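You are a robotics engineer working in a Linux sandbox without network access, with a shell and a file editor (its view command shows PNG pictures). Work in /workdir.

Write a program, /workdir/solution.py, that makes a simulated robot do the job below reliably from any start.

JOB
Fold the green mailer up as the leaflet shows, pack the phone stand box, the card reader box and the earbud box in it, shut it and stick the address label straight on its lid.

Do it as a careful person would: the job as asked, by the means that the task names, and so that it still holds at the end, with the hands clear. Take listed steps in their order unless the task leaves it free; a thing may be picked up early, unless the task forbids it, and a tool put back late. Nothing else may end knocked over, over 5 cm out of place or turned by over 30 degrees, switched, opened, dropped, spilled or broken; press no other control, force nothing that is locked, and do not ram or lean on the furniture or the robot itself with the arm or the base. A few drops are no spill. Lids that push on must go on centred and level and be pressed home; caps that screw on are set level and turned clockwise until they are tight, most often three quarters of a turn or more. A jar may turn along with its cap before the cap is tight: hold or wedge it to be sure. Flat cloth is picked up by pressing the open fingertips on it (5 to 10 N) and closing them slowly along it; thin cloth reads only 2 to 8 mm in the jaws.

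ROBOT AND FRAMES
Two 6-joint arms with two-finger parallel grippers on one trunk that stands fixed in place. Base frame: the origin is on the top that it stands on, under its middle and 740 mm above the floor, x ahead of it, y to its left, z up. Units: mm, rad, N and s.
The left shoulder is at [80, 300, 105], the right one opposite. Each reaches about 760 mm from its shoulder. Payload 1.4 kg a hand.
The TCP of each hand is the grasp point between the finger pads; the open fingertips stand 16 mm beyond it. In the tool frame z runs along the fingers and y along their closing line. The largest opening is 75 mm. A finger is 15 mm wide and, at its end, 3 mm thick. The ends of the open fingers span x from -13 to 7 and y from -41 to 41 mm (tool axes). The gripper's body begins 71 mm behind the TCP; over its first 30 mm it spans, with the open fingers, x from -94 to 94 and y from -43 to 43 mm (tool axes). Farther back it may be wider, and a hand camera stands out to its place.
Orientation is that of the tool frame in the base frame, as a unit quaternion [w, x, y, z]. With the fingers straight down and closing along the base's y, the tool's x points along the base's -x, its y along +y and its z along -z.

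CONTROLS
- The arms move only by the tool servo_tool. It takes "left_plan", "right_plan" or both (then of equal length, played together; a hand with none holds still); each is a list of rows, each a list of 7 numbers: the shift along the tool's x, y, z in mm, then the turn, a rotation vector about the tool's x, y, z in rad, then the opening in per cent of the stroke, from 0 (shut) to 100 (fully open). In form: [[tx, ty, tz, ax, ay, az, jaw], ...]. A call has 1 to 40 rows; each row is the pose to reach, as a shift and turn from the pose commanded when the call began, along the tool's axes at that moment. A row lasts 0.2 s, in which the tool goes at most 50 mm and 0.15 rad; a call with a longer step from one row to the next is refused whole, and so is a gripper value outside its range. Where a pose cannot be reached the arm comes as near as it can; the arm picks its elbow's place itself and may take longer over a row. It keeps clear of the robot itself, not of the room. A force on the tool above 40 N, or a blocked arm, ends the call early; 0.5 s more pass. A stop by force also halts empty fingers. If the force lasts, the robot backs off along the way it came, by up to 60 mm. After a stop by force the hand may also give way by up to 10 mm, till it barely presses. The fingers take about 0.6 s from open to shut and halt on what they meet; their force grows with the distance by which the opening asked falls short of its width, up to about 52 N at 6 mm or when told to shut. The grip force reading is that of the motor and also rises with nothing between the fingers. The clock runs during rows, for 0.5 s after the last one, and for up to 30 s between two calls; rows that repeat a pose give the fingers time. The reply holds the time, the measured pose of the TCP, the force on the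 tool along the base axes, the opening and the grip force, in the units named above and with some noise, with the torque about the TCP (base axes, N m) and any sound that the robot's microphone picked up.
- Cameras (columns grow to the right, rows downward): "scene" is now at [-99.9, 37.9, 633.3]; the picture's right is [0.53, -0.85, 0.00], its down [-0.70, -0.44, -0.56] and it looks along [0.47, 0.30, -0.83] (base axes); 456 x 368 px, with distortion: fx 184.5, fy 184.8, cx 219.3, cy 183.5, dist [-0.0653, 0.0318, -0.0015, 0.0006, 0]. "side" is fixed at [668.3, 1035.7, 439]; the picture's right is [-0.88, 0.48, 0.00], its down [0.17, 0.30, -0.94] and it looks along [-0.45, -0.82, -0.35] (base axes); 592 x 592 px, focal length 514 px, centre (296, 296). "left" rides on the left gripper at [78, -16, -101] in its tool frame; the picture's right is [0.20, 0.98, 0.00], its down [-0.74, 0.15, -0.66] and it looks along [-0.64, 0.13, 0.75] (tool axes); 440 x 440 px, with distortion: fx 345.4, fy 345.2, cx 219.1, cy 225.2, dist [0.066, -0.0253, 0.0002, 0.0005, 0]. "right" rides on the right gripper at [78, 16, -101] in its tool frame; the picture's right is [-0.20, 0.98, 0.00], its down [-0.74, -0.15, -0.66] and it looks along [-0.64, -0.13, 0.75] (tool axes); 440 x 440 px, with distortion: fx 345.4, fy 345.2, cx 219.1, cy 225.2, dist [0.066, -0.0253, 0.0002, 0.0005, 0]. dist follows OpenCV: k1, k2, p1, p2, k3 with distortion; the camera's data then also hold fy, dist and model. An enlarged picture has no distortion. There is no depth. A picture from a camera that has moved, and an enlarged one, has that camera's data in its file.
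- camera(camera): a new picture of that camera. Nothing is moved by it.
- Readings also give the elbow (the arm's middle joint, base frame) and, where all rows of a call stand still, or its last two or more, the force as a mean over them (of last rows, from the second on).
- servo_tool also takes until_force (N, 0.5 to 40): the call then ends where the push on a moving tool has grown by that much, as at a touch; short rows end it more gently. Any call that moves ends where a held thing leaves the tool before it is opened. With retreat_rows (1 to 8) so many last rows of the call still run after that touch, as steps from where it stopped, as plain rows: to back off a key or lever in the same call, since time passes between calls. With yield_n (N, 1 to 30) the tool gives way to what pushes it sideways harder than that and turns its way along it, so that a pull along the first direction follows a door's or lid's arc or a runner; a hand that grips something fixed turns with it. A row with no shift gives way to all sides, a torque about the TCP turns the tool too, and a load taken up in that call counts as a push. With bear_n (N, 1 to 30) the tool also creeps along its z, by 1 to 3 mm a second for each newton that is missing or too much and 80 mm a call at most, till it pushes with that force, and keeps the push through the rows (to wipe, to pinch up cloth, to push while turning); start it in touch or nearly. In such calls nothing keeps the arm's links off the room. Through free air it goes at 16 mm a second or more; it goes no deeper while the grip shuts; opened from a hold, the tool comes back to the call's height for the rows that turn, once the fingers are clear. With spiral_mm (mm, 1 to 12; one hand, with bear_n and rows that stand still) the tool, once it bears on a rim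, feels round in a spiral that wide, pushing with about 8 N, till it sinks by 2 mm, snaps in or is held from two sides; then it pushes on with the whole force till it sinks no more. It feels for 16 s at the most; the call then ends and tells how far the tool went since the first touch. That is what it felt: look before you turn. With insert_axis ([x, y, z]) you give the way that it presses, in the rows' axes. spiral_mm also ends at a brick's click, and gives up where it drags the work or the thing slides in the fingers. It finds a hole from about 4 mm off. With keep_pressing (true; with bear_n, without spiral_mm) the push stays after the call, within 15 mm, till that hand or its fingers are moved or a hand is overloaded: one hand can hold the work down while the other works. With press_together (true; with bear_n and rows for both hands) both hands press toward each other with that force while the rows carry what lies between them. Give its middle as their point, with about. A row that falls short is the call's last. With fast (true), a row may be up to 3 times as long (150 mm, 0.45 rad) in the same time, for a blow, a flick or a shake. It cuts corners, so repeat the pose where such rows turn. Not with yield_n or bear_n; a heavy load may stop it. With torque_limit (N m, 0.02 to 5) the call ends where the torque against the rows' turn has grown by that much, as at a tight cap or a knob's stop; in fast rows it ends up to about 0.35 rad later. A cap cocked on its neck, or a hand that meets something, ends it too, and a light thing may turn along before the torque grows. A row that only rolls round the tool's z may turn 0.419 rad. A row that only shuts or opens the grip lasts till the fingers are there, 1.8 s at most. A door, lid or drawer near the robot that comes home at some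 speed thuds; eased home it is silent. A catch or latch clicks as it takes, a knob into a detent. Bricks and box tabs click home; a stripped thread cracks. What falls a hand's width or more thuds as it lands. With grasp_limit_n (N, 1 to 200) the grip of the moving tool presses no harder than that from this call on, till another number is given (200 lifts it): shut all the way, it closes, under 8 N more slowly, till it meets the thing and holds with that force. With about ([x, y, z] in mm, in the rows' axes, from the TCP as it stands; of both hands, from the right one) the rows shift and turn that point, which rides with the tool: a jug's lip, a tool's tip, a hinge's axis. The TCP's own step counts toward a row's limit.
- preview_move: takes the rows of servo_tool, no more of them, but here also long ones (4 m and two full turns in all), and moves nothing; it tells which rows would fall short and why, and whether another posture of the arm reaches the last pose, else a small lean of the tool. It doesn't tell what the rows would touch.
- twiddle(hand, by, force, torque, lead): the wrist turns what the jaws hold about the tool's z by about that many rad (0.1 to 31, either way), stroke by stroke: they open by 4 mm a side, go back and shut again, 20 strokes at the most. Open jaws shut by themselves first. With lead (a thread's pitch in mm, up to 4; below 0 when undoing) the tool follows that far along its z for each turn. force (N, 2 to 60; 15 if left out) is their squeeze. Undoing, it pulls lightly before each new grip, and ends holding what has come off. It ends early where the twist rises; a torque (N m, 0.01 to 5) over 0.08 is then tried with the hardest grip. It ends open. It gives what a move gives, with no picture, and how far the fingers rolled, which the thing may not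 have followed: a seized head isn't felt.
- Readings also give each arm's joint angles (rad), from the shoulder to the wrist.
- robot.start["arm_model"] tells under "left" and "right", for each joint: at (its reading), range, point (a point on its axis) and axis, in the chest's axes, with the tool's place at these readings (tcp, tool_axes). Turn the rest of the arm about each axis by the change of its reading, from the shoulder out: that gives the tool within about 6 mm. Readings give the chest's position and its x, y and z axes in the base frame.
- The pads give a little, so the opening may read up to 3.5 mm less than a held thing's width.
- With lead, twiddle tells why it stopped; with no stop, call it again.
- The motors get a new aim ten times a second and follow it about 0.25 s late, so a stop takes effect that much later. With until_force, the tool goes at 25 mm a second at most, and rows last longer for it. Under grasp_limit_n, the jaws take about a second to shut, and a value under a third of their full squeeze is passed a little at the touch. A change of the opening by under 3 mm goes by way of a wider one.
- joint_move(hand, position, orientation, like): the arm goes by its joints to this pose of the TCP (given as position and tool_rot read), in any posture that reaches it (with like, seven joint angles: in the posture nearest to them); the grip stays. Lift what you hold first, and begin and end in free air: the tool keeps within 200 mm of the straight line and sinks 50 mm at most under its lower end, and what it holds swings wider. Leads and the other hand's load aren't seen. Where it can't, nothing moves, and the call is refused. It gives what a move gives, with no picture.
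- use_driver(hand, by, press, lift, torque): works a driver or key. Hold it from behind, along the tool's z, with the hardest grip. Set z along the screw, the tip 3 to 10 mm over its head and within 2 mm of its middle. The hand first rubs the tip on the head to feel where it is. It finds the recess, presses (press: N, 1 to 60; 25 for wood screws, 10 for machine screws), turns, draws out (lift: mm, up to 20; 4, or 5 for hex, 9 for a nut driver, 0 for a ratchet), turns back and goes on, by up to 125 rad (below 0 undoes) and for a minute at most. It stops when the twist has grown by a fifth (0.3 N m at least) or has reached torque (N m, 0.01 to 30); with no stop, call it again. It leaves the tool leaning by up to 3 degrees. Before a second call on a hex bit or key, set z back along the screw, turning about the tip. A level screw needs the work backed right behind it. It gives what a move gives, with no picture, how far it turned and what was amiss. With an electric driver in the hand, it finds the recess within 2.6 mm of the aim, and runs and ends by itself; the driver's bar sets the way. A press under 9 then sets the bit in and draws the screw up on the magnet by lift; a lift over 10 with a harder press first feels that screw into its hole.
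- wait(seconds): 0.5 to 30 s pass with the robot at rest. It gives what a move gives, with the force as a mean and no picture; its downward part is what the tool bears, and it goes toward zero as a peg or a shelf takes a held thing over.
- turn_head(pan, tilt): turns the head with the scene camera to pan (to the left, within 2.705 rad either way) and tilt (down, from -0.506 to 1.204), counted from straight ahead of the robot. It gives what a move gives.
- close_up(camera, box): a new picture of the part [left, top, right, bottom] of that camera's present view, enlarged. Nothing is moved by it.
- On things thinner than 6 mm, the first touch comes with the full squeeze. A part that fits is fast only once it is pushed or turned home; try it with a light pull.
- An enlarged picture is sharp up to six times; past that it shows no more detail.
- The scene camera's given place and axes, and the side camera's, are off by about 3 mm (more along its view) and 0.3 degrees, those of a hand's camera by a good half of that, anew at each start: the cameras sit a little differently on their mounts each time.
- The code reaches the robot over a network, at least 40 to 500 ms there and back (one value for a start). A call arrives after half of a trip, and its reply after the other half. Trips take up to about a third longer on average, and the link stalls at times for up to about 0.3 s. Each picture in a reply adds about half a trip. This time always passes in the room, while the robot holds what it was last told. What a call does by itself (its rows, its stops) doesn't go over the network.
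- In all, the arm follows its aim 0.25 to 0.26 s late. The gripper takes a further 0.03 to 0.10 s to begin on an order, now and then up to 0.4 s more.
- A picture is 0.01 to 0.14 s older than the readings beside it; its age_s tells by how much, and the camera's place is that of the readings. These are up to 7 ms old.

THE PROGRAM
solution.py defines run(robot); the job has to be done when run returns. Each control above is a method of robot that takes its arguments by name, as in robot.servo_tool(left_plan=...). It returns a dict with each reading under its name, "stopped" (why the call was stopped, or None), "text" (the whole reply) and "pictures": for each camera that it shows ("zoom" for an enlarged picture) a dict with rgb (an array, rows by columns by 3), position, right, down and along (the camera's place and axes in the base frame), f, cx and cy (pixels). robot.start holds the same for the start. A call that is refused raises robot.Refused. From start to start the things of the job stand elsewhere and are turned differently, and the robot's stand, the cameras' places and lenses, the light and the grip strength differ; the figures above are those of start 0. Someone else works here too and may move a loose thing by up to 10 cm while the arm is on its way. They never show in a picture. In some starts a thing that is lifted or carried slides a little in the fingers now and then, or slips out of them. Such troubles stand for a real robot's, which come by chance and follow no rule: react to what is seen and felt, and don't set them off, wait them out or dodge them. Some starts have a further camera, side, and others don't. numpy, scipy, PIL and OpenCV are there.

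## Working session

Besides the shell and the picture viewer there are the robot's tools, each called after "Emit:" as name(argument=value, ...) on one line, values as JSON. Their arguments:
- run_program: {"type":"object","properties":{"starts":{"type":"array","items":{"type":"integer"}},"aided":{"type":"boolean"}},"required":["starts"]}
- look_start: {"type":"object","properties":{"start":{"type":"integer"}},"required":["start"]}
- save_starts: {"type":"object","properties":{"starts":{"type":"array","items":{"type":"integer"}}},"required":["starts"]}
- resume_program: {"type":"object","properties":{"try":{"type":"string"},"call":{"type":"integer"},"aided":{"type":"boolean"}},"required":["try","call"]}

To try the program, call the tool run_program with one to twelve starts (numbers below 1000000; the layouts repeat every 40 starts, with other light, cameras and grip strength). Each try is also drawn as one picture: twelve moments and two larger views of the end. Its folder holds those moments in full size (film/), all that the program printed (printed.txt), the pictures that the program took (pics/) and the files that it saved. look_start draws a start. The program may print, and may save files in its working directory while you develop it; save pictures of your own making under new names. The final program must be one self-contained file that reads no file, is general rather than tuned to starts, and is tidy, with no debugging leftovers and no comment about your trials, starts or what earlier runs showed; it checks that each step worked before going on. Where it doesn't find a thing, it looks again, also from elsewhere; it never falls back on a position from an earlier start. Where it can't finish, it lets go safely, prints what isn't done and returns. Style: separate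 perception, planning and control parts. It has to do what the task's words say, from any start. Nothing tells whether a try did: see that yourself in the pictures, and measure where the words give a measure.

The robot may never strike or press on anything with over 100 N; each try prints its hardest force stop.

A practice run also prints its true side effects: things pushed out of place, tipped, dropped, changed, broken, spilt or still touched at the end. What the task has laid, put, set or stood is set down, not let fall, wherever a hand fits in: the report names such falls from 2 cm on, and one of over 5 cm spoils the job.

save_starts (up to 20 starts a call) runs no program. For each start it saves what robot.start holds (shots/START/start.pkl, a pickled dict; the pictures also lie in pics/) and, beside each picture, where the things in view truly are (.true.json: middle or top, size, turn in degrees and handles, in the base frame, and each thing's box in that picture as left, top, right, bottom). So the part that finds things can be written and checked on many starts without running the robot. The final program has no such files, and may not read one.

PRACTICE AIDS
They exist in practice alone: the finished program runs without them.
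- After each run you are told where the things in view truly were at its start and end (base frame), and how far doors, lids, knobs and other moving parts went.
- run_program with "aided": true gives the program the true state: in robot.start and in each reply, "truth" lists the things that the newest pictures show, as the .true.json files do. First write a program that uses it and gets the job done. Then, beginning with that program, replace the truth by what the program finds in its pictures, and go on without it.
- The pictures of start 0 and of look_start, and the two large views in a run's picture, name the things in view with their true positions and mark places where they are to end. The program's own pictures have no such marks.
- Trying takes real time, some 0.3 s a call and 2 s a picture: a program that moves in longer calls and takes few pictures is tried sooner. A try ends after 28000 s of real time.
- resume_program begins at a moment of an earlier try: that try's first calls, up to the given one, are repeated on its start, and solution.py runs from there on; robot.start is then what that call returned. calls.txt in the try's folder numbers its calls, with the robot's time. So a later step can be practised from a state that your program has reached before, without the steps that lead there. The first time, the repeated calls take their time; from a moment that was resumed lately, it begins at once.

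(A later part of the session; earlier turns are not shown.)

```bash
cd /workdir; cat dev/p4_plan.py; sed -n 120,146p dev/p6_work.py
```

```text
# ----------------------------------------------------------------------------
# Planning, part 1: what is in the way. Things are prisms, the robot is balls.
# ----------------------------------------------------------------------------

FAR = 25.0  # clearances are not told apart beyond this
PILE = flat_pose(7, 0, np.pi / 2, CARD)  # where the boxes are piled in the mailer


class Solid:
    """A convex outline drawn out along the z of a pose."""

    def __init__(self, T, outline, low, high):
        self.pose, self.outline, self.low, self.high = T, np.asarray(outline, float), low, high
        self.back = inv(T).astype(np.float32)
        self.normals = (FAN.T @ self.back[:2, :3]).astype(np.float32)
        self.extents = ((self.outline - self.back[:2, 3]) @ FAN).max(0).astype(np.float32)[:, None]
        self.middle = apply(T, [*self.outline.mean(0), (low + high) / 2])
        self.radius = np.hypot(np.linalg.norm(self.outline - self.outline.mean(0), axis=1).max(), (high - low) / 2)

    @property
    def corners(self):
        return apply(self.pose, [(*xy, z) for xy in self.outline for z in (self.low, self.high)])

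    def clearance(self, centres, radii):
        """Which balls come near, and how near."""
        rise = np.abs(centres @ self.back[2, :3] + (self.back[2, 3] - (self.low + self.high) / 2)) - (self.high - self.low) / 2
        near = np.flatnonzero(rise - radii < FAR)
        rise = rise[near]
        aside = (self.normals @ centres[near].T - self.extents).max(0)
        return near, np.where((rise > 0) & (aside > 0), np.hypot(rise, aside), np.maximum(rise, aside)) - radii[near]


def rectangle(length, width):
    return np.array([(1, 1), (-1, 1), (-1, -1), (1, -1)]) * [length / 2, width / 2]


class Box(Solid):
    """A box of a length, width and height that stands on the plane of its pose."""

    def __init__(self, T, size):
        super().__init__(T, rectangle(*size[:2]), 0, size[2])
        self.size = size


def card_solids(place, angles):
    return {name: Solid(T, PANELS[name].outline, 0, CARD) for name, T in panel_poses(place, angles).items()}


def card_balls(place, angles):
    """Rows of centre and radius that cover the mailer roughly."""
    solids = card_solids(place, angles).values()
    return np.array([(*(solid.middle + (corner - solid.middle) * t), 22) for solid in solids for corner in solid.corners[::2] for t in (0.3, 0.65, 1)])


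def hand_balls():
    """Rows of x, y, z in the tool frame with the jaws shut, radius, and the side of the finger that carries the ball."""
    balls = []
    for side in (1, -1):
        corners = finger_points(0, side).reshape(len(FINGER), 4, 3)
        for z in (TIP, 8, 0, -8, -16, -24, -33, -42, -51):
            section = np.array([[np.interp(-z, -FINGER[:, 0], corners[:, i, k]) for k in range(3)] for i in range(4)])
            points = section if z > -10 else [*section, section[[0, 2]].mean(0), section[[1, 3]].mean(0)]
            balls += [(*p, 0, side) for p in points]
        balls += [(x, side * 13, -58, 14, side) for x in (-82, -57, -31, -5)]
    balls += [(x, y, -68, 14, 0) for x in (-85, -57, -31, -5) for y in (-31, 0, 31)]
    balls += [(-44, 0, z, 34, 0) for z in (-100, -130, -160)] + [(-82, 0, -88, 22, 0)]
    return np.array(balls, float)


HAND = hand_balls()
ARM_RADII = np.array([20, 7, 7, 7, 7, 35, 35, 32, 36, 34, 34, 34, 34, 38, 46, 38, 38, 38, 40])
TIP_RANGE = np.r_[TIP - HAND[:, 2], np.full(len(ARM_RADII), 120.0)]
# Balls are blown up the more, the farther they are from the fingertips, for the doubt in their place.
RADII = (np.r_[HAND[:, 3], ARM_RADII] + np.clip(TIP_RANGE / 25, 0, 4)).astype(np.float32)
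IS_TIP = TIP_RANGE < 10
IS_FINGER = np.r_[HAND[:, 4] != 0, np.zeros(len(ARM_RADII), bool)] & (TIP_RANGE < 62)
COARSE = np.flatnonzero((RADII > 6) | (TIP_RANGE == 0) | (TIP_RANGE == 24) | (TIP_RANGE == 49))
POLE = np.array([(0, 0, 20, 48), (0, 0, 65, 38)] + [(-155 * t, 0, 100 + 430 * t, 24) for t in np.linspace(0, 1, 16)]
                + [(-160, 0, 570, 25), (-150, 0, 630, 75)], float)


def arm_balls(kin, q, opening):
    """Centres of the balls of hand and arm, for true joint angles."""
    T, places, turns = kin.chain(q)
    local = HAND[:, :3] + np.outer(HAND[:, 4], EY) * opening / 2
    camera = np.array([84, -17 * kin.side, -108])
    local = np.vstack([local, camera, np.linspace((56, -13 * kin.side, -109), (2, -5 * kin.side, -110), 4)])
    hand = local @ np.swapaxes(T[..., :3, :3], -1, -2) + T[..., None, :3, 3]
    shoulder, elbow, wrist, centre = (places[..., i, :] for i in range(1, 5))
    under = -kin.side * turns[..., 4, :]
    fore = (wrist - elbow) / np.hypot(kin.FORE, kin.CRANK)
    crank = elbow + 58 * np.cross(fore, turns[..., 2, :]) + 25 * fore
    links = [centre - 55 * under, centre - 85 * under, (wrist + centre) / 2 - 35 * under, wrist]
    links += [wrist + (crank - wrist) * t for t in (0.2, 0.4, 0.6, 0.8, 1.0)] + [elbow]
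    links += [elbow + (shoulder - elbow) * t for t in (0.25, 0.5, 0.75, 1.0)]
    return np.concatenate([hand, np.stack(links, -2)], -2).astype(np.float32)


def coarse(centres):
    """Rows of centre and radius that stand for an arm, in one pose or many, as an obstacle."""
    centres = centres[..., COARSE, :]
    return np.c_[centres.reshape(-1, 3), np.broadcast_to(np.maximum(RADII[COARSE], 10), centres.shape[:-1]).ravel()]


def distance_to_balls(points, balls):
    """How far each point lies from the nearest of some balls."""
    power = np.c_[-2 * balls[:, :3], (balls[:, :3] ** 2).sum(1) - (balls[:, 3] + 20) ** 2].T
    parts = np.array_split(np.c_[points, np.ones(len(points), np.float32)], 1 + len(points) * len(balls) // 200000)
    nearest = balls[np.concatenate([(part @ power).argmin(1) for part in parts])]
    return np.linalg.norm(points - nearest[:, :3], axis=1) - nearest[:, 3]


def thinned(balls):
    """The same balls without those that nearly coincide with others."""
    return balls[np.unique(np.round(balls / [7, 7, 7, 2]), axis=0, return_index=True)[1]]


def clearance(centres, solids, touch=(), grip=()):
    """The least clearance of each of some arm poses from the table and some solids.

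    The fingertips may touch what is named in `touch`, the whole fingers what is named in `grip`."""
    count = len(centres)
    flat, radii = centres.reshape(-1, 3), np.tile(RADII, count)
    least = np.minimum(flat[:, 2] - radii, FAR)
    if "table" in touch:
        least[np.tile(IS_TIP, count)] = FAR
    low, high = centres.min(0).min(0) - 60, centres.max(0).max(0) + 60
    for name, solid in solids.items():
        if np.linalg.norm(np.clip(solid.middle, low, high) - solid.middle) < solid.radius:
            near, free = solid.clearance(flat, radii)
            if name in touch or name in grip:
                free[(IS_FINGER if name in grip else IS_TIP)[near % len(RADII)]] = FAR
            least[near] = np.minimum(least[near], free)
    return least.reshape(count, -1).min(1)


def ball_clearance(centres, balls):
    """The least clearance of each of some arm poses from some lists of balls."""
    free = distance_to_balls(centres[:, COARSE].reshape(-1, 3), np.vstack(balls).astype(np.float32))
    return (free.reshape(len(centres), -1) - np.maximum(RADII[COARSE], 10)).min(1)


def load_clearance(T, load, solids, balls=()):
    """The least clearance of some points of the tool frame, in each of some tool poses."""
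    points = (load @ np.swapaxes(T[:, :3, :3], 1, 2) + T[:, None, :3, 3]).reshape(-1, 3).astype(np.float32)
    balls = np.vstack([POLE, *balls])
    least = np.minimum(points[:, 2], (np.linalg.norm(points[:, None] - balls[:, :3], axis=2) - balls[:, 3]).min(1))
    for solid in solids.values():
        near, free = solid.clearance(points, np.zeros(len(points)))
        least[near] = np.minimum(least[near], free)
    return np.minimum(least.reshape(len(T), -1).min(1), FAR)


def robot_clearance(kin, centres, balls=()):
    """How far each arm pose keeps from the pole and some balls, and its hand from its own foot plate and upper arm."""
    mine = COARSE[COARSE < len(HAND) + 7]
    plate = np.float32([(kin.base[0] + 5, kin.base[1] + y, 20) for y in np.linspace(-130, 130, 7)])
    column = np.concatenate([centres[:, -4:], np.broadcast_to(plate, (len(centres), *plate.shape))], 1)
    distance = np.linalg.norm(centres[:, mine, None] - column[:, None], axis=-1) - np.float32([48, 48, 48, 68] + [50] * len(plate))
    return np.minimum((distance.min(2) - RADII[mine]).min(1), ball_clearance(centres, [POLE, *balls]))


# ----------------------------------------------------------------------------
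# Planning, part 2: choosing tool poses and ways through free air
# ----------------------------------------------------------------------------

def tool_axes(bearing, dip, roll=0.0):
    """Tool axes for fingers that point along a bearing and dip under the level, all in degrees.

    With no roll the camera is uppermost and the jaws close levelly; at 90 they close in the upright plane."""
    a, b, c = (np.radians(v)[..., None] for v in np.broadcast_arrays(*map(np.float64, (bearing, dip, roll))))
    ahead = np.cos(a) * EX + np.sin(a) * EY
    z, up = np.cos(b) * ahead - np.sin(b) * EZ, np.sin(b) * ahead + np.cos(b) * EZ
    x = np.cos(c) * up + np.sin(c) * np.cross(z, up)
    return np.stack([x, np.cross(z, x), z], -1).reshape(-1, 3, 3)


def grid(*values):
    return [v.ravel() for v in np.meshgrid(*values, indexing="ij")]


def all_axes(dips):
    """Tool axes spread evenly over all bearings and rolls."""
    bearings = [np.linspace(0, 360, max(1, int(26 * np.cos(np.radians(dip)))), endpoint=False) for dip in dips]
    return np.vstack([tool_axes(*grid(b, dip, np.arange(0, 360, 18))) for b, dip in zip(bearings, dips)])


ANY_AXES = all_axes((90, 77, 64, 51, 38, 25, 12))


def poses_at(axes_, point, spot):
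    """The tool poses with these axes that put a spot of the tool at a point."""
    T = np.zeros((len(axes_), 4, 4))
    T[:, :3, :3], T[:, 3, 3] = axes_, 1
    T[:, :3, 3] = point - (axes_ @ np.asarray(spot, float)[..., None])[..., 0]
    return T


def tip_corners(opening, side):
    """Corners of one fingertip, or with side 0 of both."""
    return np.vstack([finger_points(opening, s)[0] for s in ((side,) if side else (1, -1))])


def touching(axes_, point, push, opening=0.0, side=0):
    """The tool poses in which a fingertip, pushing along a direction, just meets a face at a point."""
    corners = tip_corners(opening, side)
    lead = ((push @ axes_) @ (corners - corners.mean(0)).T).max(1)
    return poses_at(axes_, point - lead[:, None] * push, corners.mean(0))


class Station:
    """One stop of a move: the tool poses to choose from, in the mailer's frame, and what holds there."""

    def __init__(self, poses, opening, angles, touch=(), grip=(), push=None, spot=(0, 0, TIP), bias=0.0, tag=None, keep=False, press=0.0):
        self.poses, self.opening, self.angles = poses, opening, angles
        self.touch, self.grip, self.push, self.spot, self.tag = touch, grip, push, np.array(spot, float), tag
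        self.bias = np.broadcast_to(bias, len(poses))
        self.keep = keep  # the choice made at the station before holds here too
        self.place = None  # where the mailer lies by then, if it is moved
        self.press = press  # how hard the fingertips are pressed down
        self.swing = 1.2  # how far a joint may turn on the way here
        self.pose = None

    def like(self, poses, **changes):
        other = Station(poses, self.opening, self.angles, self.touch, self.grip, None, self.spot, keep=True)
        other.__dict__.update(changes)
        return other


class Room:
    """The arms' models, the mailer's place and the other things, as a plan sees them."""

    def __init__(self, kins, place, things):
        self.kins, self.place, self.things = kins, place, things
        self.table, self.fixtures = np.float32(rectangle(2000, 2000)), {}
        self.filled = 0.0  # how high the boxes are piled in the mailer
        self.caution = 0.0  # how much more room the arms leave the robot

    def solids(self, angles, place=None):
        place = self.place if place is None else place
        pile = {"pile": Box(place @ PILE, (100, 55, self.filled))} if self.filled else {}
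        return {**self.fixtures, **self.things, **pile, **card_solids(place, angles)}

    def at(self, place):
        """The same room with the mailer lying elsewhere."""
        room = copy.copy(self)
        room.place = place
        return room

    def without(self, *names):
        room = copy.copy(self)
        room.things = {name: thing for name, thing in self.things.items() if name not in names}
        return room

    def inland(self, point):
        """How far a point lies within the table's edge."""
        return cv2.pointPolygonTest(self.table, (float(point[0]), float(point[1])), True)

    def card_clearance(self, place, angles):
        """How far the mailer keeps from tipping off the table and from the other things, and its raised parts from the robot."""
        fixed = np.vstack([POLE, [(*kin.base[:2], z, r) for kin in self.kins.values() for z, r in ((45, 50), (105, 68))]])
        loose = [np.linspace(thing.corners, np.roll(thing.corners, 2, 0), 5).reshape(-1, 3) for thing in self.things.values()]
        loose = np.vstack([np.zeros((0, 3)), *loose, *[np.maximum(points * [1, 1, 0.5], points * [1, 1, 0]) for points in loose]])
        points = blank_points(place, angles)
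        least = min(self.inland(apply(place, (-20, 0, 0))) - 40, FAR, *(
            solid.clearance(points, np.zeros(len(points)))[1].min(initial=FAR) for solid in self.fixtures.values()))
        for solid in card_solids(place, angles).values():
            balls = np.vstack([np.c_[loose, np.zeros(len(loose))], fixed[:len(fixed) * (solid.corners[:, 2].max() > 12)]])
            least = solid.clearance(balls[:, :3], balls[:, 3])[1].min(initial=least)
        return least

    def place_at(self, station):
        return self.place if station.place is None else station.place

    def rate(self, hand, station, which, balls=()):
        """The cost of some of a station's poses, endless where they cannot be taken, and their joint angles."""
        kin, T = self.kins[hand], self.place_at(station) @ station.poses[which]
        q, slack = kin.solve(T)[0], kin.slack(T)
        cost = np.full(len(T), np.inf)
        ok = np.flatnonzero((slack > 0.04) & (np.abs(q[:, 4] - np.pi / 2) < 1.35) & np.isfinite(station.bias[which]))
        if len(ok):
            centres = arm_balls(kin, q[ok], station.opening)
            free = clearance(centres, self.solids(station.angles, station.place), station.touch, station.grip)
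            ok, centres, free = ok[free > 0], centres[free > 0], free[free > 0]
        if len(ok):
            if station.press:
                centres = arm_balls(kin, q[ok] + kin.yielding(q[ok], -station.press * EZ, station.spot), station.opening)
            apart = robot_clearance(kin, centres, balls) - self.caution
            cost[ok] = np.where(apart > 0, 3 * np.exp(-free / 5) + 3 * np.exp(-np.abs(apart) / 9), np.inf)
            cost[ok] += 2 * np.exp(-slack[ok] / 0.08) + station.bias[which][ok]
        return cost, q

    def chain(self, hand, stations, balls=(), turn=0.42):
        """Picks one pose at each station so that the tool turns little between them. Returns the cost."""
        trail, which, total, q = [], None, None, None
        for before, station in zip([None] + stations, stations):
            if before is None:
                which, origin = np.arange(len(station.poses)), None
                total, q = self.rate(hand, station, which, balls)
            elif station.keep:
                cost, q_now = self.rate(hand, station, which, balls)
                origin, total, q = np.arange(len(which)), total + np.where(np.abs(q_now - q).max(1) < station.swing, cost, np.inf), q_now
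            else:
                a, b = before.poses[which, :3, :3].reshape(-1, 9), station.poses[:, :3, :3].reshape(-1, 9)
                apart = np.sqrt(np.maximum(3 - a @ b.T, 0))
                which = np.flatnonzero(apart.min(0) < turn)
                cost, q_now = self.rate(hand, station, which, balls)
                which, cost, q_now = (v[np.isfinite(cost)] for v in (which, cost, q_now))
                apart = apart[:, which]
                jump = np.abs(q[:, None, 3:] - q_now[None, :, 3:]).max(2)
                ways = np.where((apart < turn) & (jump < 0.8), total[:, None] + 6 * apart ** 2 + 2 * jump ** 2, np.inf)
                origin, total, q = ways.argmin(0), ways.min(0) + cost, q_now
            best = np.argsort(total)[:250]
            best = best[np.isfinite(total[best])]
            if not len(best):
                self.stuck, self.trail = len(trail), trail
                return np.inf
            which, total, q = which[best], total[best], q[best]
            trail.append((which, None if origin is None else origin[best]))
        at = 0
        for station, (which, origin) in zip(stations[::-1], trail[::-1]):
            station.pose = station.poses[which[at]]
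            at = None if origin is None else origin[at]
        return total[0] / len(stations)

    def sweep(self, hand, stations):
        """The balls that an arm passes through at its chosen poses."""
        kin = self.kins[hand]
        return thinned(np.vstack([coarse(arm_balls(kin, kin.solve(self.place_at(s) @ s.pose)[0], s.opening)) for s in stations]))


def route(kin, start, goal, openings, solids, balls, rng, caution, load=None):
    """True joint angles and jaw openings to pass through from start to goal in free air, or None.

    A tree of free ways grows from either end till the two meet. The load is points of what the hand carries, in the tool frame."""
    swings, ends = np.array([450, 450, 400, 300, 220, 130]), np.array([start, goal])

    def free(q, opening):
        centres = arm_balls(kin, q, opening)
        least = np.minimum(clearance(centres, solids), robot_clearance(kin, centres, balls) - 6 - caution)
        return least if load is None else np.minimum(least, load_clearance(kin.forward(q), load, solids, balls))

    def advance(a, b, jaws):
        """The free part of the straight way between two postures, and whether that is all of it."""
        q = np.linspace(a, b, 2 + int(np.abs(a - b) @ swings / 22))
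        wanted = np.minimum((at_ends - 1.5 + np.abs(q[:, None] - ends) @ swings / 30).min(1), 13)
        for first in range(0, len(q), 20):
            part = slice(first, first + 20)
            blocked = np.any([free(q[part], jaw) < wanted[part] for jaw in set(jaws)], 0)
            if blocked.any():
                return q[:first + blocked.argmax()], False
        return q, True

    def aim(end, count):
        """A posture to grow towards: at first one that is drawn back or raised, later any."""
        q = trees[end][rng.integers(len(trees[end])) * (count > 5)][0]
        if count < 6 or rng.random() < 0.4:
            T = kin.forward(q)
            way = (60 * EZ - 30 * T[:3, 2], -70 * T[:3, 2], 150 * EZ)[count // 2] if count < 6 else rng.normal(40 * EZ, 70)
            q = kin.solve(shift(way) @ T)[0]
        else:
            q = q + (ends[1 - end] - q) * rng.random() + rng.normal((0, -0.25, 0, 0, 0, 0), (0.5, 0.4, 0.5, 0.6, 0.6, 0.7))
        return np.clip(q, np.maximum(kin.low + 0.06, [-9, -9, -9, -9, 0.22, -9]), np.minimum(kin.high - 0.06, [9, 9, 9, 9, 2.92, 9]))

    def nearest(tree, q):
        return tree[np.argmin([np.linalg.norm((node[0] - q) * swings) for node in tree])]

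    def branch(node):
        return [node] + branch(node[2]) if node else []

    at_ends = np.array([free(ends[[end]], openings[end])[0] for end in (0, 1)])
    trees = [[(ends[end], openings[end], None)] for end in (0, 1)]
    way = [trees[0][0], trees[1][0]] if advance(start, goal, openings)[1] else None
    for count in range(700 * (way is None)):
        end = count % 2
        target = aim(end, count)
        parent = nearest(trees[end], target)
        q, whole = advance(parent[0], target, [openings[end]])
        if whole or len(q) > 4:
            trees[end].append((q[-1 if whole else -2], openings[end], parent))
            pair = [trees[end][-1], nearest(trees[1 - end], trees[end][-1][0])]
            q, whole = advance(pair[1][0], pair[0][0], openings)
            if whole:
                way = branch(pair[end])[::-1] + branch(pair[1 - end])
                break
            if len(q) > 4:
                trees[1 - end].append((q[-2], openings[1 - end], pair[1]))
    stops, at = [], 0
    while way and at < len(way) - 1:
        at = next(i for i in range(len(way) - 1, at, -1) if i == at + 1 or advance(way[at][0], way[i][0], (way[at][1], way[i][1]))[1])
        stops.append(way[at][:2])
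    return stops or None
        for hand in HANDS:
            arm = self.arms[hand]
            if arm.tip[2] < 75:
                self.arms.move({hand: [Goal(shift(-60 * arm.aim[:3, 2]) @ arm.aim)]}, step=12)

    def step(self, hand, goals, **options):
        """Moves the working hand; the holding hand leans against its push."""
        paths = {hand: goals}
        if self.holder:
            paths[self.holder] = [Goal(force=-EZ * self.holding - 0.5 * goal.force * [1, 1, 0]) for goal in goals]
        self.check(self.arms.move(paths, **options))

    def follow(self, hand, stations, effort=0.0):
        """Goes along stations, pushing as hard as it takes where they say so. Returns that force and what it lacks, mm."""
        arm, lag = self.arms[hand], 0.0
        for station in stations:
            if station.push is None:
                effort = 0.0
                self.step(hand, [self.goal(station)], step=12 if station.touch and station.tag != "near" else 25)
                if station.tag == "near":
                    self.glance(hand)
                    self.step(hand, [self.goal(station)])
                    self.arms.settle([hand])
                self.trace(hand, station, effort, 0)
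                continue
            push, effort = self.room.place[:3, :3] @ station.push, max(effort, 3.0 * bool(station.grip and station.push[2] > 0.2))
            for _ in range(4 if station is stations[-1] else 2):
```

```bash
cd /workdir; cat dev/p5_moves.py
```

```text
# ----------------------------------------------------------------------------
# Planning, part 3: the folds as stations in the mailer's frame
# ----------------------------------------------------------------------------

SIDES = {"+": 1, "-": -1}
OVERFOLD = 151.0
PRESS = 25.0  # N with which the card is held on the table
BITE = 17.0  # how far from a free edge a panel is pushed
# Flaps that are first lifted by a pinch: their length, and the places along the crease where an edge can be had.
FLAPS = {"front": (65.0, (-75, -50, -25, 25, 50, 75)), "inner+": (65.5, (0,)), "inner-": (65.5, (0,)), "tuck": (59.0, (-45, 0, 45))}


def rest_after(angle):
    """Where a crease comes to rest after it has been bent to an angle for a moment."""
    return 5 + max(angle - 17, 0) / 1.8


def outward(name):
    """The way from a flat panel's crease to its free edge."""
    return np.cross(EZ, PANELS[name].axis)


def bearing_of(v):
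    return np.degrees(np.arctan2(v[1], v[0]))


def face(name, angles, flat):
    """Where a flat place on a panel's outer face lies at these angles, and the way into the card there."""
    T = panel_poses(np.eye(4), angles)[name]
    return apply(T, (flat[0], flat[1], 0)), T[:3, 2]


def moved(poses, by):
    """The poses shifted by a vector, or each by its own."""
    poses = poses.copy()
    poses[:, :3, 3] += by
    return poses


def wall_at(angles, wall, angle):
    """The angles with a wall folded. Far over, the floor's corners bend its ears back."""
    back = -np.interp(angle, (118, 128, 149, 158), (0, 22, 45, 71))
    return {**angles, wall: angle, **{f"{wall} ear{tag}": min(back, angles.get(f"{wall} ear{tag}", 0)) for tag in SIDES}}


def side_at(angles, tag, outer, roll):
    """The angles with an outer wall raised and its inner wall rolled over by so much in all, which draws the other walls upright."""
    ears = {ear: max(angles.get(ear, 0), outer) for ear in ("front ear" + tag, "back ear" + tag)}
    inner, walls = min(0.75 * roll, 90), {"front": 90, "back": 90} if roll > 95 else {}
    return {**angles, **ears, **walls, "outer" + tag: outer, "top" + tag: roll - inner, "inner" + tag: inner}


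def poke(name, angles, flat, short=0.0, axes_=ANY_AXES, by_edge=False, **more):
    """A station at which the shut fingertips push on a panel's outer face, or stand short of it.

    By a free edge, fingers that would not get under the panel push on that edge with their flank."""
    point, push = face(name, angles, flat)
    poses, fits = touching(axes_, point, push), axes_[:, :, 2] @ push > (-0.5 if push[2] > 0.4 else -0.2)
    if by_edge:
        edge, tip = face(name, angles, flat + BITE * outward(name)[:2])[0], tip_corners(0, 0)
        along, hinge = unit(edge - point), unit(np.cross(edge - point, push))
        flank = tip + (np.vstack([finger_points(0, side)[1] for side in (1, -1)]) - tip) * np.clip(edge[2] - 4, 6, BITE) / 21
        ahead = np.einsum("nij,ni->nj", axes_, np.cross(axes_[:, :, 2], hinge))
        low, high = (corners[(ahead @ corners.T).argmax(1)] for corners in (tip, flank))
        ridge = np.einsum("nij,nj->ni", axes_, low - high)
        slope = np.degrees(np.arctan2(-ridge @ push, -ridge @ along))
        on_edge = poses_at(axes_, edge, high)
        on_edge[:, :3, 3] += np.outer((point - on_edge[:, :3] @ [1, 0, TIP - 8, 1]) @ hinge, hinge)
        poses = np.where((slope > 0)[:, None, None], on_edge, poses)
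        fits = (slope < 80) & (slope > -130) & (np.abs(axes_[:, :, 2] @ hinge) < 0.8)
        more.setdefault("grip", (name,))
        push = unit(push - along * max(push[2] - 0.3, 0) * 1.6)
    away = unit(push * [1, 1, 0]) if push[2] > 0 and by_edge else push
    return Station(moved(poses, -short * away), 0.0, angles, touch=(name,), push=None if short else push,
                   spot=(1, 0, TIP), bias=np.where(fits, 0.0, np.inf), **more)


def pinch(name, angles, along, most):
    """Lifts a flat flap: one fingertip presses the card down by the crease, the other takes the edge round."""
    panel, u, length = PANELS[name], outward(name), FLAPS[name][0]
    opening, inner = length + 9.5, panel.pivot * [1, 1, 0] + along * panel.axis - 4.5 * u
    lean, flip = grid(np.radians(np.arange(-24, 25, 8)), (1, -1))
    upright = np.array([rot(u * a) @ axes(-EZ, y=u * f) for a, f in zip(lean, flip)])
    flaps = (name, panel.parent, "outer+", "outer-")

    def at(roll, height, width, **more):
        turned = rot(panel.axis * np.radians(roll)) @ upright
        spots = np.c_[np.where(lean * flip > 0, -4, 6) * (lean != 0) + (lean == 0), -flip * width / 2, np.full(len(flip), TIP)]
        shape = {**angles, name: max(angles.get(name, 0), roll + 3)}
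        return Station(poses_at(turned, inner + height * EZ, spots), width, shape, touch=("table", *flaps), grip=(name,), **more)

    return [at(0, 60, opening, bias=12 * lean ** 2 + (55 - most) / 4, tag="above"), at(0, 14, opening, keep=True, tag="near"),
            at(-6, 8, opening, keep=True), at(0, CARD, opening, keep=True, tag="down", press=PRESS)] + \
        [at(roll, CARD, length + 4, keep=True, tag="lift", press=PRESS) for roll in np.linspace(0, most, 6)[1:]]


def by_wall(angles, states):
    """Takes the front wall between the fingers and leads the mailer through some states, each a tag, a place and angles."""
    along, lean, flip = grid(np.arange(-75, 76, 25), np.radians(np.arange(-48, 49, 12)), (1, -1))
    turned = np.array([rot(EX * a) @ axes(-EZ, y=EX * f) for a, f in zip(lean, flip)])
    poses = poses_at(turned, np.c_[np.full(len(lean), HALF_X), along, np.full(len(lean), 28)], (0, 0, TIP))
    held = Station(poses, CARD, {**angles, "front": 90}, grip=("front", "front ear+", "front ear-"))

    def astride(shape, **more):
        wide = np.clip(24 + 66 * np.cos(np.radians(shape["front"])), 30, FULL)
        at = moved(poses, (wide / 2 - 9 - 6 * (shape["front"] > 75)) * EX - 6 * (shape["front"] < 60) * EZ)
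        return held.like(at, opening=wide, angles=shape, tag="astride", **more), held.like(moved(at, 55 * EZ), opening=wide, angles=shape, tag="above", **more)

    stations = [*astride(angles)[::-1], held.like(poses, tag="grip")]
    stations[0].keep, stations[0].bias = False, 3 * lean ** 2 + np.abs(along) / 100
    for tag, place, shape in states:
        T = turn_about(PANELS["front"].pivot, PANELS["front"].axis * np.radians(shape["front"] - 90))
        stations.append(held.like(T @ poses, place=place, angles=shape, tag=tag, touch=("table",)))
    return stations + list(astride({**shape, "front": 90 if states[0][0] == "over" else max(angles["front"], 45)}, place=place))


def slide_by_wall(angles, start, goal):
    distance, turn = gap(start, goal)
    count = 1 + int(max(distance / 50, turn / 0.2))
    return by_wall(angles, [("slide", blend(start, goal, (i + 1) / count), {**angles, "front": 90}) for i in range(count)])


def bend_front(angles, place, most):
    states = [("over", place, wall_at(angles, "front", a)) for a in np.linspace(90, most, 5)[1:]]
    return by_wall(angles, states + [("upright", place, {**angles, "front": 90, "front ear+": -18, "front ear-": -18})])


def crease_back(angles, place, most):
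    """Tips the floor up round the back crease, and sets it down again with the back wall at the angle it has kept."""
    def tipped(tag, angle, back):
        T = place @ turn_about(PANELS["back"].pivot, -PANELS["back"].axis * np.radians(angle))
        return tag, T, {**angles, "back": back, "front": 90 - min(angle / 4, 12)}

    rest = rest_after(most)
    return by_wall(angles, [tipped("up", a, a) for a in np.linspace(0, most, 7)[1:]] + [tipped("down", a, rest) for a in np.linspace(rest, 0, 4)])


def curl_side(angles, tag):
    """Pushes a lifted inner wall over till it takes the outer wall up with it."""
    name, s = "inner" + tag, SIDES[tag]
    first = angles.get("outer" + tag, 0), angles.get("top" + tag, 0) + angles.get(name, 0)
    stations = drawn_back(poke(name, angles, (0, s * (240 - BITE)), short=12, by_edge=True, grip=(), tag="near"), 40)
    for outer, roll, y in ((0, 0, 240 - BITE), (2, 36, 240 - BITE), (6, 50, 221), (15, 55, 214), (37, 44, 210), (60, 38, 208), (80, 35, 208)):
        shape = side_at(angles, tag, max(outer, first[0]), max(roll, first[1]))
        stations.append(poke(name, shape, (0, s * y), by_edge=y > 215))
    return stations


def drawn_back(station, by):
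    """A station and, before it, the same tool poses drawn back along the fingers."""
    first = station.like(moved(station.poses, -by * station.poses[:, :3, 2]), bias=station.bias, keep=False, tag="above")
    return [first, station.like(station.poses, tag=station.tag)]


def fold_back(angles, along, reach):
    """Folds the creased back wall far over by pushing on the lid just beyond its crease; the lid leads a little."""
    contact, first, name = (-reach, along), angles["back"], "lid" if reach > 128 else "back"
    stations = drawn_back(poke(name, angles, contact, short=8, tag="near"), 50)
    for a in np.linspace(first, OVERFOLD, 2 + int((OVERFOLD - first) / 12)):
        lead = min(0.22 * min(a - first, 9 + 0.46 * a), 2.1 * (OVERFOLD - a))
        stations.append(poke(name, {**wall_at(angles, "back", a), "lid": lead * (name == "lid")}, contact))
    return stations


def fold_ear(angles, name, goal=138.0):
    """Pushes an ear round, low down, where the push hardly bends its wall."""
    flat, first = (78 * (1 if "front" in name else -1), 147 * SIDES[name[-1]]), angles.get(name, 0)
    stations = [poke(name, angles, flat, short=14, tag="near")]
    return stations + [poke(name, {**angles, name: a}, flat) for a in np.linspace(first, goal, 2 + int((goal - first) / 22))]


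def fold_wing(angles, name, goal):
    """Pushes a wing round; the lid gives a little to the push."""
    flat, first = (-180, 134 * SIDES[name[-1]]), angles.get(name, 0)
    stations = [poke(name, angles, flat, short=16, tag="near"), poke(name, angles, flat)]
    for a in np.linspace(first, goal, 2 + int((goal - first) / 22))[1:]:
        stations.append(poke(name, {**angles, name: a, "lid": angles.get("lid", 0) + 7 * np.cos(np.radians(a))}, flat))
    return stations


def bend_tuck(angles, s):
    """Takes the tuck flap by one side and bends it. The lid leans back and is borne down on meanwhile, so that the box stays put."""
    lean, flip = grid(np.radians(np.arange(-40, 41, 10)), (1, -1))
    grips = poses_at(np.array([rot(EZ * a) @ axes(-s * EY, y=EZ * f) for a, f in zip(lean, flip)]), np.array([-277, s * 66, CARD / 2]), (1, 0, TIP))
    lid, tuck, rest = angles.get("lid", 0), angles.get("tuck", 0), rest_after(104)

    def at(lid, tuck, opening=CARD, out=0, **more):
        shape = {**angles, "lid": lid, "tuck": tuck}
        return Station(panel_poses(np.eye(4), shape)["tuck"] @ moved(grips, s * out * EY), opening, shape, grip=("tuck", "lid"), keep=True, **more)

    stations = [at(lid, tuck, 44, 50, tag="above", bias=2 * lean ** 2), at(lid, tuck, 44, tag="astride"), at(lid, tuck, tag="grip")]
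    stations[0].keep = False
    stations += [at(90 - angles["back"] - back, max(bend, tuck), tag="bend", press=press) for back, bend, press in (
        (10, 0, 10), (13, 8, 16), (16, 24, 16), (17, 50, 10), (17, 78, 7), (17, 104, 7), (12, 78, 5))]
    return stations + [at(lid, rest, tag="back"), at(lid, rest, 26, tag="astride"), at(lid, rest, 26, 44, tag="above")]


def tuck_in(angles, side):
    """One fingertip bends the tuck flap in. The other comes to bear on the lid, and takes it down once the flap is in the box."""
    lean, y = grid(np.radians(np.arange(-48, 49, 8)), (-40, -20, 0, 20, 40))
    first = angles.get("lid", 0), angles.get("tuck", 0)

    def at(lid, tuck, slope=None, opening=None, short=0.0, by="tuck", **more):
        shape = {**angles, "lid": lid, "tuck": tuck}
        (point, push), (rear, down) = face("tuck", shape, (-281, 0)), face("lid", shape, (-214, 0))
        across = unit(point - rear) if slope is None else rot(EY * np.radians(slope)) @ EX
        opening = np.linalg.norm(point - rear) if opening is None else opening
        turned = np.array([rot(across * a) @ axes(np.cross(EY, across), y=side * across) for a in lean])
        finger, point, push = (side, point, push) if by == "tuck" else (-side, rear, down)
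        poses = moved(touching(turned, point - short * push, push, opening, finger), np.outer(y, EY))
        return Station(poses, opening, shape, touch=("tuck", "lid"), grip=("tuck", "lid") if tuck > 80 else (),
                       spot=tip_corners(opening, finger).mean(0), keep=True, **more)

    stations = [at(*first, 0, 70, short=18, bias=3 * lean ** 2 + np.abs(y) / 40, tag="near")]
    stations[0].keep = False
    stations += [at(first[0] + (48 - first[0]) * t, first[1] + (88 - first[1]) * t, 0, 70 - 16 * t, tag="bend") for t in (0, 0.33, 0.67, 1)]
    stations += [at(lid, tuck, tag="bend") for lid, tuck in ((52, 102), (57, 116), (65, 116), (73, 116))]
    stations += [at(74, 108, 22, 52, by="lid", tag="free"), at(76, 103, 6, 66, by="lid", tag="free"), at(83, 97, 4, 66, by="lid", tag="free")]
    return stations + [at(90, 90, 4, 66, by="lid", tag="shut"), at(90, 90, 4, 66, short=45, by="lid", tag="off")]


LABEL_BEND = (0, 15.3, 0)  # the label's overhang bends about this line along its x


def carry_label(angles, source, targets, corner):
    """Takes the label by a corner of its overhang, peels it off and lays it at one of some poses, all in the mailer's frame.

    The fingers lie in the plane of the overhang, bent up. The far edge droops and sticks first, so they come down in an arc round that."""
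    bearing, flip, up, lay, target = grid(np.arange(-80, 81, 10), (90, -90), np.radians((0, 12, 24, 36, 48, 58)), np.radians((12, 24, 36)), np.arange(len(targets)))
    grips, targets = poses_at(tool_axes(bearing - 90, 0, flip), np.array([34 * corner, 35, 0]), (1, 0, TIP)), np.array(targets)[target]
    taken, laid = (T @ np.array([turn_about(LABEL_BEND, EX * a) for a in turns]) @ grips for T, turns in ((source, up), (targets, lay)))
    under = moved(taken, np.outer(np.sin(up), 4 * source[:3, 1] - 19.7 * EZ) + EZ)
    length, back = LABEL_BEND[1] + LABEL.size[1] / 2, -laid[:, :3, 2]
    bias = (bearing / 70) ** 2 + (up - 0.35) ** 2 + 2 * lay + target * 0.1

    def lowered(height):
        return moved(laid, (height + 1) * EZ - (length - np.sqrt(length ** 2 - np.clip(height - 10, 0, 45) ** 2)) * targets[:, :3, 1])

    stations = [Station(moved(under, 28 * source[:3, 1] + 5 * EZ), 32.0, angles, bias=bias, tag="above")]
    stations += [Station(poses, opening, angles, grip=("label", "lid"), keep=True, tag=tag) for poses, opening, tag in (
        (under, 32.0, "under"), (taken, 0.0, "take"), (moved(taken, 40 * EZ), 0.0, "peel"), (moved(taken, 90 * EZ), 0.0, "peel"),
        *((lowered(height), 0.0, "lay") for height in (90, 55, 45, 35, 20, 0)),
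        (moved(laid, 5 * EZ), 10.0, "open"), (moved(laid, 5 * EZ + 28 * back), 10.0, "off"), (moved(laid, 25 * EZ + 50 * back), 10.0, "off"))]
    stations[5].swing = np.inf
    return stations


def roll_side(angles, tag, side):
    """One fingertip rolls the inner wall over and down while the other comes to back the outer wall."""
    name, s = "inner" + tag, SIDES[tag]
    lean, x = grid(np.radians(np.arange(-36, 37, 6)), (-10, 0, 10, 20))
    walls = (name, "top" + tag, "outer" + tag, "front ear" + tag, "back ear" + tag)
    first = angles.get("outer" + tag, 0), angles.get("top" + tag, 0) + angles.get(name, 0)

    def at(outer, roll, tilt, short=0.0, **more):
        shape = side_at(angles, tag, outer, roll)
        tilt = np.radians(tilt)
        across = s * np.cos(tilt) * EY - np.sin(tilt) * EZ
        point, push = face(name, shape, (0, s * np.interp(roll, (60, 150), (224, 213))))
        back, back_push = face("outer" + tag, shape, (0, s * 150))
        opening = min(FULL, (back - point) @ back_push / (across @ back_push) + np.interp(roll, (60, 125, 180), (14, 3, 0)))
        turned = np.array([rot(across * s * a) @ axes(np.cross(across, s * EX), y=-side * across) for a in lean])
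        corners = finger_points(opening, side)[0]
        poses = touching(turned, point - short * push, push, opening, side)
        return Station(moved(poses, np.outer(x, EX)), opening, shape, touch=walls, grip=walls if roll > 115 else (),
                       push=None if short else push, spot=corners.mean(0), **more)

    start = np.clip(112 - sum(first), 30, 60)
    stations = [at(*first, start, short=16, bias=2 * lean ** 2 + np.abs(x) / 20, tag="near")]
    for share, outer, roll in ((0, *first), (0.3, 72, 32), (0.6, 88, 52), (0.8, 90, 76), (1, 90, 100)):
        stations.append(at(max(outer, first[0]), max(roll, first[1]), start + (26 - start) * share, keep=True))
    stations += [at(90, roll, tilt, keep=True) for roll, tilt in ((118, 20), (135, 14), (150, 8), (165, 3))]
    stations.append(at(90, 180, 0, keep=True, tag="squeeze"))
    last = stations[-1]
    return stations + [last.like(last.poses, opening=26.0, tag="open"), last.like(moved(last.poses, 24 * EZ + 12 * EX), opening=26.0, tag="off")]


def transfer(angles, size, source, targets, rise):
    """Takes a box across its width from one pose to one of some others, over which it comes down by a shift, all in the mailer's frame."""
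    turn, lean, target = grid(np.arange(4) if size[0] < 60 else (0, 2), np.radians(np.arange(-45, 46, 9)), np.arange(len(targets)))
    grips = poses_at(np.array([rot(EZ * t * np.pi / 2) @ rot(EY * a) @ axes(-EZ, y=EY) for t, a in zip(turn, lean)]),
                     np.outer(4 + 6 * np.abs(lean), EZ), (1, 0, TIP))
    taken, put = source @ grips, np.array(targets)[target] @ grips
    wide, snug = min(size[1] + 22, FULL), size[1] + 9
    return [Station(moved(taken, 45 * EZ), wide, angles, bias=5 * lean ** 2 + target * 0.02, tag="above")] + [
        Station(poses, opening, angles, touch=("table",), grip=("pile",), keep=True, tag=tag) for poses, opening, tag in (
            (taken, wide, "take"), (moved(taken, 40 * EZ), size[1], "lifted"), (moved(put, rise), size[1], "over"),
            (moved(put, 14 * EZ), size[1], "near"), (put, snug, "put"), (moved(put, rise), snug, "off"))]


HOLD_AXES = all_axes((90, 77, 64, 51, 40))[::2]


def hold_down(room, places, during, under="floor"):
    """Presses a panel down with the shut fingers at one of some places, the first being liked best, during another hand's stations."""
    places = [xy for xy in places if room.inland(apply(room.place, (*xy, 0))) > 8]
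    if not places:
        return None
    height = face("lid", during[-1].angles, (-190, 0))[0][2] if under == "lid" else CARD
    poses = np.vstack([touching(HOLD_AXES, np.array([x, y, height]), -EZ) for x, y in places])
    bias = 3 * (1 + poses[:, 2, 2]) + np.repeat(np.arange(len(places)), len(HOLD_AXES)) * 0.5
    picked = sorted({0, *np.linspace(len(during) // 2, len(during) - 1, 4).astype(int)})
    stations = []
    for each in (during[i] for i in picked[::-1]):
        T = panel_poses(np.eye(4), each.angles)["back" if under == "back" else "floor"]
        stations.append(Station(T @ poses, 0.0, each.angles, touch=(under, "outer+", "outer-", "table"),
                                bias=0.0 if stations else bias, keep=bool(stations), tag="down", press=PRESS))
        stations[-1].place = each.place
    return stations + [stations[-1].like(moved(poses, 14 * EZ), tag="near")]


def places(*each, sides=(1,)):
    return [flat_pose(x, y * side, np.radians(yaw) * side) for x, y, yaw in each for side in sides]


# Places for the mailer at which the arms' joints allow a move; some come with their mirror images.
BOTH = (1, -1)
FLAT_PLACES = places((355, 20, -20), (345, 35, -25), (320, 20, -20), (355, 80, -20), sides=BOTH) + places((310, 0, 0))
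BACK_PLACES = places((365, -80, -20), (345, -110, -25), (335, -60, -80), (320, -80, -90), (365, -90, 0), sides=BOTH)
EAR_PLACES = places((310, 0, 0), (335, 0, 0)) + places((320, 20, -20), sides=BOTH)
SIDE_PLACES = {tag: places((280, 0, 140), (300, -50, 137), (300, 70, 152), (260, -40, 135), sides=[-s]) for tag, s in SIDES.items()}
WING_PLACES = {tag: places((300, 0, 0), (300, 70, 0), (290, 90, 180), (280, -95, 150), (290, 60, -30), sides=[-s]) for tag, s in SIDES.items()}
PACK_PLACES = places((280, 0, -140), (290, 50, -100), (300, 90, -50), sides=BOTH)
LID_PLACES = places((345, -60, 30), (290, -110, 0), (345, -60, -122), (325, -125, -148), sides=BOTH)


class Plan:
    """Which hand works along which stations, and where the other holds the mailer."""

    def __init__(self, cost, hand, stations, holder=None):
        self.cost, self.hand, self.stations, self.holder = cost, hand, stations, holder


def other(hand):
    return HANDS[1 - HANDS.index(hand)]


def side_of(room, hand):
    """On which side of the mailer a hand works when the arms do not cross."""
    return np.sign(room.kins[hand].side * room.place[1, 1])


def plan_move(room, variants, holds=None):
    """The best of some variants of a move, each a list of stations, with either hand; None if there is none.

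    holds(stations) gives the stations of the hand that keeps the mailer still meanwhile."""
    found = []
    for hand in HANDS:
        for stations in variants(side_of(room, hand)):
            cost = room.chain(hand, stations)
            if np.isfinite(cost):
                found.append(Plan(cost, hand, stations))
    best = None
    for plan in sorted(found, key=lambda p: p.cost)[:5]:
        if best is not None and plan.cost > best.cost - 0.5:
            break
        if holds is not None:
            plan.holder = holds(plan.stations, side_of(room, plan.hand))
            plan.cost += 0.5 * room.chain(other(plan.hand), plan.holder, [room.sweep(plan.hand, plan.stations)]) if plan.holder else np.inf
        if plan.cost < (np.inf if best is None else best.cost):
            best = plan
    return best


def work_side(stations):
    """On which side of the mailer's middle line a move ends."""
    return 1 if apply(stations[-1].pose, (0, 0, TIP))[1] > 0 else -1


def plan_pinch(room, angles, name):
    for most in (55, 46, 38, 30):
        plan = plan_move(room, lambda side: [pinch(name, angles, along, most) for along in FLAPS[name][1]])
        if plan:
            return plan
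    return None


def plan_fold_back(room, angles):
    """The lid sweeps over the floor, so the other hand holds the flat side wall next to the push."""
    def holds(stations, side):
        return hold_down(room, [(x, -side * y) for y in (120, 140, 160) for x in (10, 30, -15)], stations)
    return plan_move(room, lambda side: [fold_back(angles, -side * along, reach) for along in (78, 45) for reach in (115, 146)], holds)


def plan_bend_front(room, angles):
    for most in (153, 149, 145):
        plan = plan_move(room, lambda side: [bend_front(angles, room.place, most)])
        if plan:
            return plan
    return None


def plan_crease_back(room, angles):
    def holds(stations, side):
        s = -work_side(stations)
        return hold_down(room, [(x, y * s) for x in (-82, -90) for y in (50, 80)], [each for each in stations if each.tag in ("grip", "up")], "back")

    if min(room.card_clearance(room.place, {**angles, "back": a}) for a in (4, 10, 20, 35, 55)) < 2:
        return None
    for most in (104, 96, 88):
        plan = plan_move(room, lambda side: [crease_back(angles, room.place, most)], holds)
        if plan:
            return plan
    return None


def plan_ear(room, angles, name):
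    s = SIDES[name[-1]]
    return plan_move(room, lambda side: [fold_ear(angles, name)],
                     lambda stations, side: hold_down(room, [(0, 0), (0, -30 * s), (20, -30 * s), (0, -60 * s), (20, -60 * s)], stations))


def plan_side(room, angles, tag, variants):
    """The other hand holds the floor, or the far side wall while that lies flat."""
    s = SIDES[tag]
    far = angles.get("outer" + ("-" if tag == "+" else "+"), 0)
    places = [(x, -y * s) for y in (20, 45, 70) for x in (0, 25)] + [(x, -125 * s) for x in (0, 25) if far < 10]
    return plan_move(room, variants, lambda stations, side: hold_down(room, places, stations))


def plan_curl(room, angles, tag):
    return plan_side(room, angles, tag, lambda side: [curl_side(angles, tag)])


def plan_roll(room, angles, tag):
    return plan_side(room, angles, tag, lambda side: [roll_side(angles, tag, finger) for finger in (1, -1)])


def plan_wing(room, angles, name, goal=160.0):
    s = SIDES[name[-1]]
    return plan_move(room, lambda side: [fold_wing(angles, name, goal)],
                     lambda stations, side: hold_down(room, [(x, -y * s) for y in (20, 50) for x in (20, 0, 35)], stations))


def plan_bend_tuck(room, angles):
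    return plan_move(room, lambda side: [bend_tuck(angles, s) for s in (1, -1)])


def plan_tuck_in(room, angles):
    return plan_move(room, lambda side: [tuck_in(angles, finger) for finger in (1, -1)])


LABEL_SPOT = (-1.0, 17.0)  # where the leaflet has the label's middle


def plan_label(room, angles, place, corner=1):
    """Plans to take the label from its place. The other hand holds it down while the first comes free."""
    height = face("lid", angles, (-190, 0))[0][2]
    targets = [flat_pose(*LABEL_SPOT, yaw, height) for yaw in (-np.pi / 2, np.pi / 2)]

    def holds(stations, side):
        off = np.sign(apply(stations[-4].pose, (0, 0, TIP))[:2] - LABEL_SPOT)
        return hold_down(room, [LABEL_SPOT - off * xy for xy in ((0, 0), (0, 33), (30, 0), (30, 33))], stations[-4:], "lid")
    return plan_move(room, lambda side: [carry_label(angles, inv(room.place) @ place @ shift(LABEL.foot * EZ), targets, corner)], holds)


def plan_slide(room, angles, goal):
    """Plans to move the mailer as far towards a place as one grip allows."""
    least = min(room.card_clearance(room.place, angles), 2)
    for share in (1, 0.75, 0.5, 0.3):
        end = blend(room.place, goal, share)
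        if all(room.card_clearance(blend(room.place, end, t), angles) >= least for t in np.linspace(0.1, 1, 10)):
            plan = plan_move(room, lambda side: [slide_by_wall(angles, room.place, end)])
            if plan:
                return plan
    return None


def plan_transfer(room, angles, name, targets, rise=40 * EZ):
    """Plans to put a box down at one of some poses in the base frame."""
    box, back = room.things[name], inv(room.place)

    def variants(side):
        stations = transfer(angles, box.size, back @ box.pose, [back @ T for T in targets], rise)
        stations[3].swing = np.inf
        return [stations]
    return plan_move(room.without(name), variants)


def plan_pack(room, angles, name):
    return plan_transfer(room, angles, name, [room.place @ PILE @ flat_pose(0, 0, yaw, room.filled) for yaw in (0, np.pi)], 12 * EX + (78 - room.filled) * EZ)


def lookouts(room, angles, hand, mount, aims, distances, rng, balls=(), count=400):
    """True joint angles, well clear of everything, at which a hand's camera looks down at one of some points."""
    turned = ANY_AXES[rng.integers(len(ANY_AXES), size=5 * count)]
    sight = unit(mount[:3, :3] @ [0, -0.25, 1])
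    turned = turned[(turned @ sight)[:, 2] < -0.6][:count]
    spots = mount[:3, 3] + rng.uniform(*distances, (len(turned), 1)) * sight
    T = poses_at(turned, np.asarray(aims)[rng.integers(len(aims), size=len(turned))], spots)
    kin = room.kins[hand]
    q = kin.solve(T)[0]
    q = q[(kin.slack(T) > 0.1) & (np.abs(q[:, 4] - np.pi / 2) < 1.1) & (T[:, 2, 3] > 110)]
    if not len(q):
        return q
    centres = arm_balls(kin, q, FULL)
    return q[np.minimum(clearance(centres, room.solids(angles)), robot_clearance(kin, centres, balls)) >= FAR - 1]


def blank_points(place, angles):
    return np.vstack([apply(T, np.c_[PANELS[name].outline, np.zeros(len(PANELS[name].outline))]) for name, T in panel_poses(place, angles).items()])


def distance_to_blank(xy, places):
    """How far some points lie from the flat blank at the nearest of some places."""
    points = np.c_[xy, np.zeros(len(xy))]
    return np.min([((apply(inv(place), points)[:, :2] @ FAN) - extents).max(1) for place in places for extents in CardShape.extents.values()], 0)


def parking(room, ground, name, places):
    """Poses on bare table where a box is out of the way of a blank at some places."""
    box, xy = room.things[name], np.column_stack(grid(np.arange(75, 700, 25), np.arange(-750, 751, 25)))
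    away = distance_to_blank(xy, places) - box.radius
    free = np.min([np.linalg.norm(xy - thing.middle[:2], axis=1) - thing.radius for thing in room.things.values() if thing is not box], 0, initial=1e3)
    reach = np.min([np.abs(np.linalg.norm(xy - kin.base[:2], axis=1) - 300) for kin in room.kins.values()], 0)
    cost = np.linalg.norm(xy - box.middle[:2], axis=1) / 400 + 4 * np.exp(-away / 35) + (reach / 130) ** 4
    cost[(ground.room_at(xy) < box.radius + 5) | (free < box.radius + 25) | (away < 20)] = np.inf
    return [flat_pose(*xy[i], yaw) for i in np.argsort(cost)[:30:3] if np.isfinite(cost[i]) for yaw in np.arange(4) * np.pi / 4]
```

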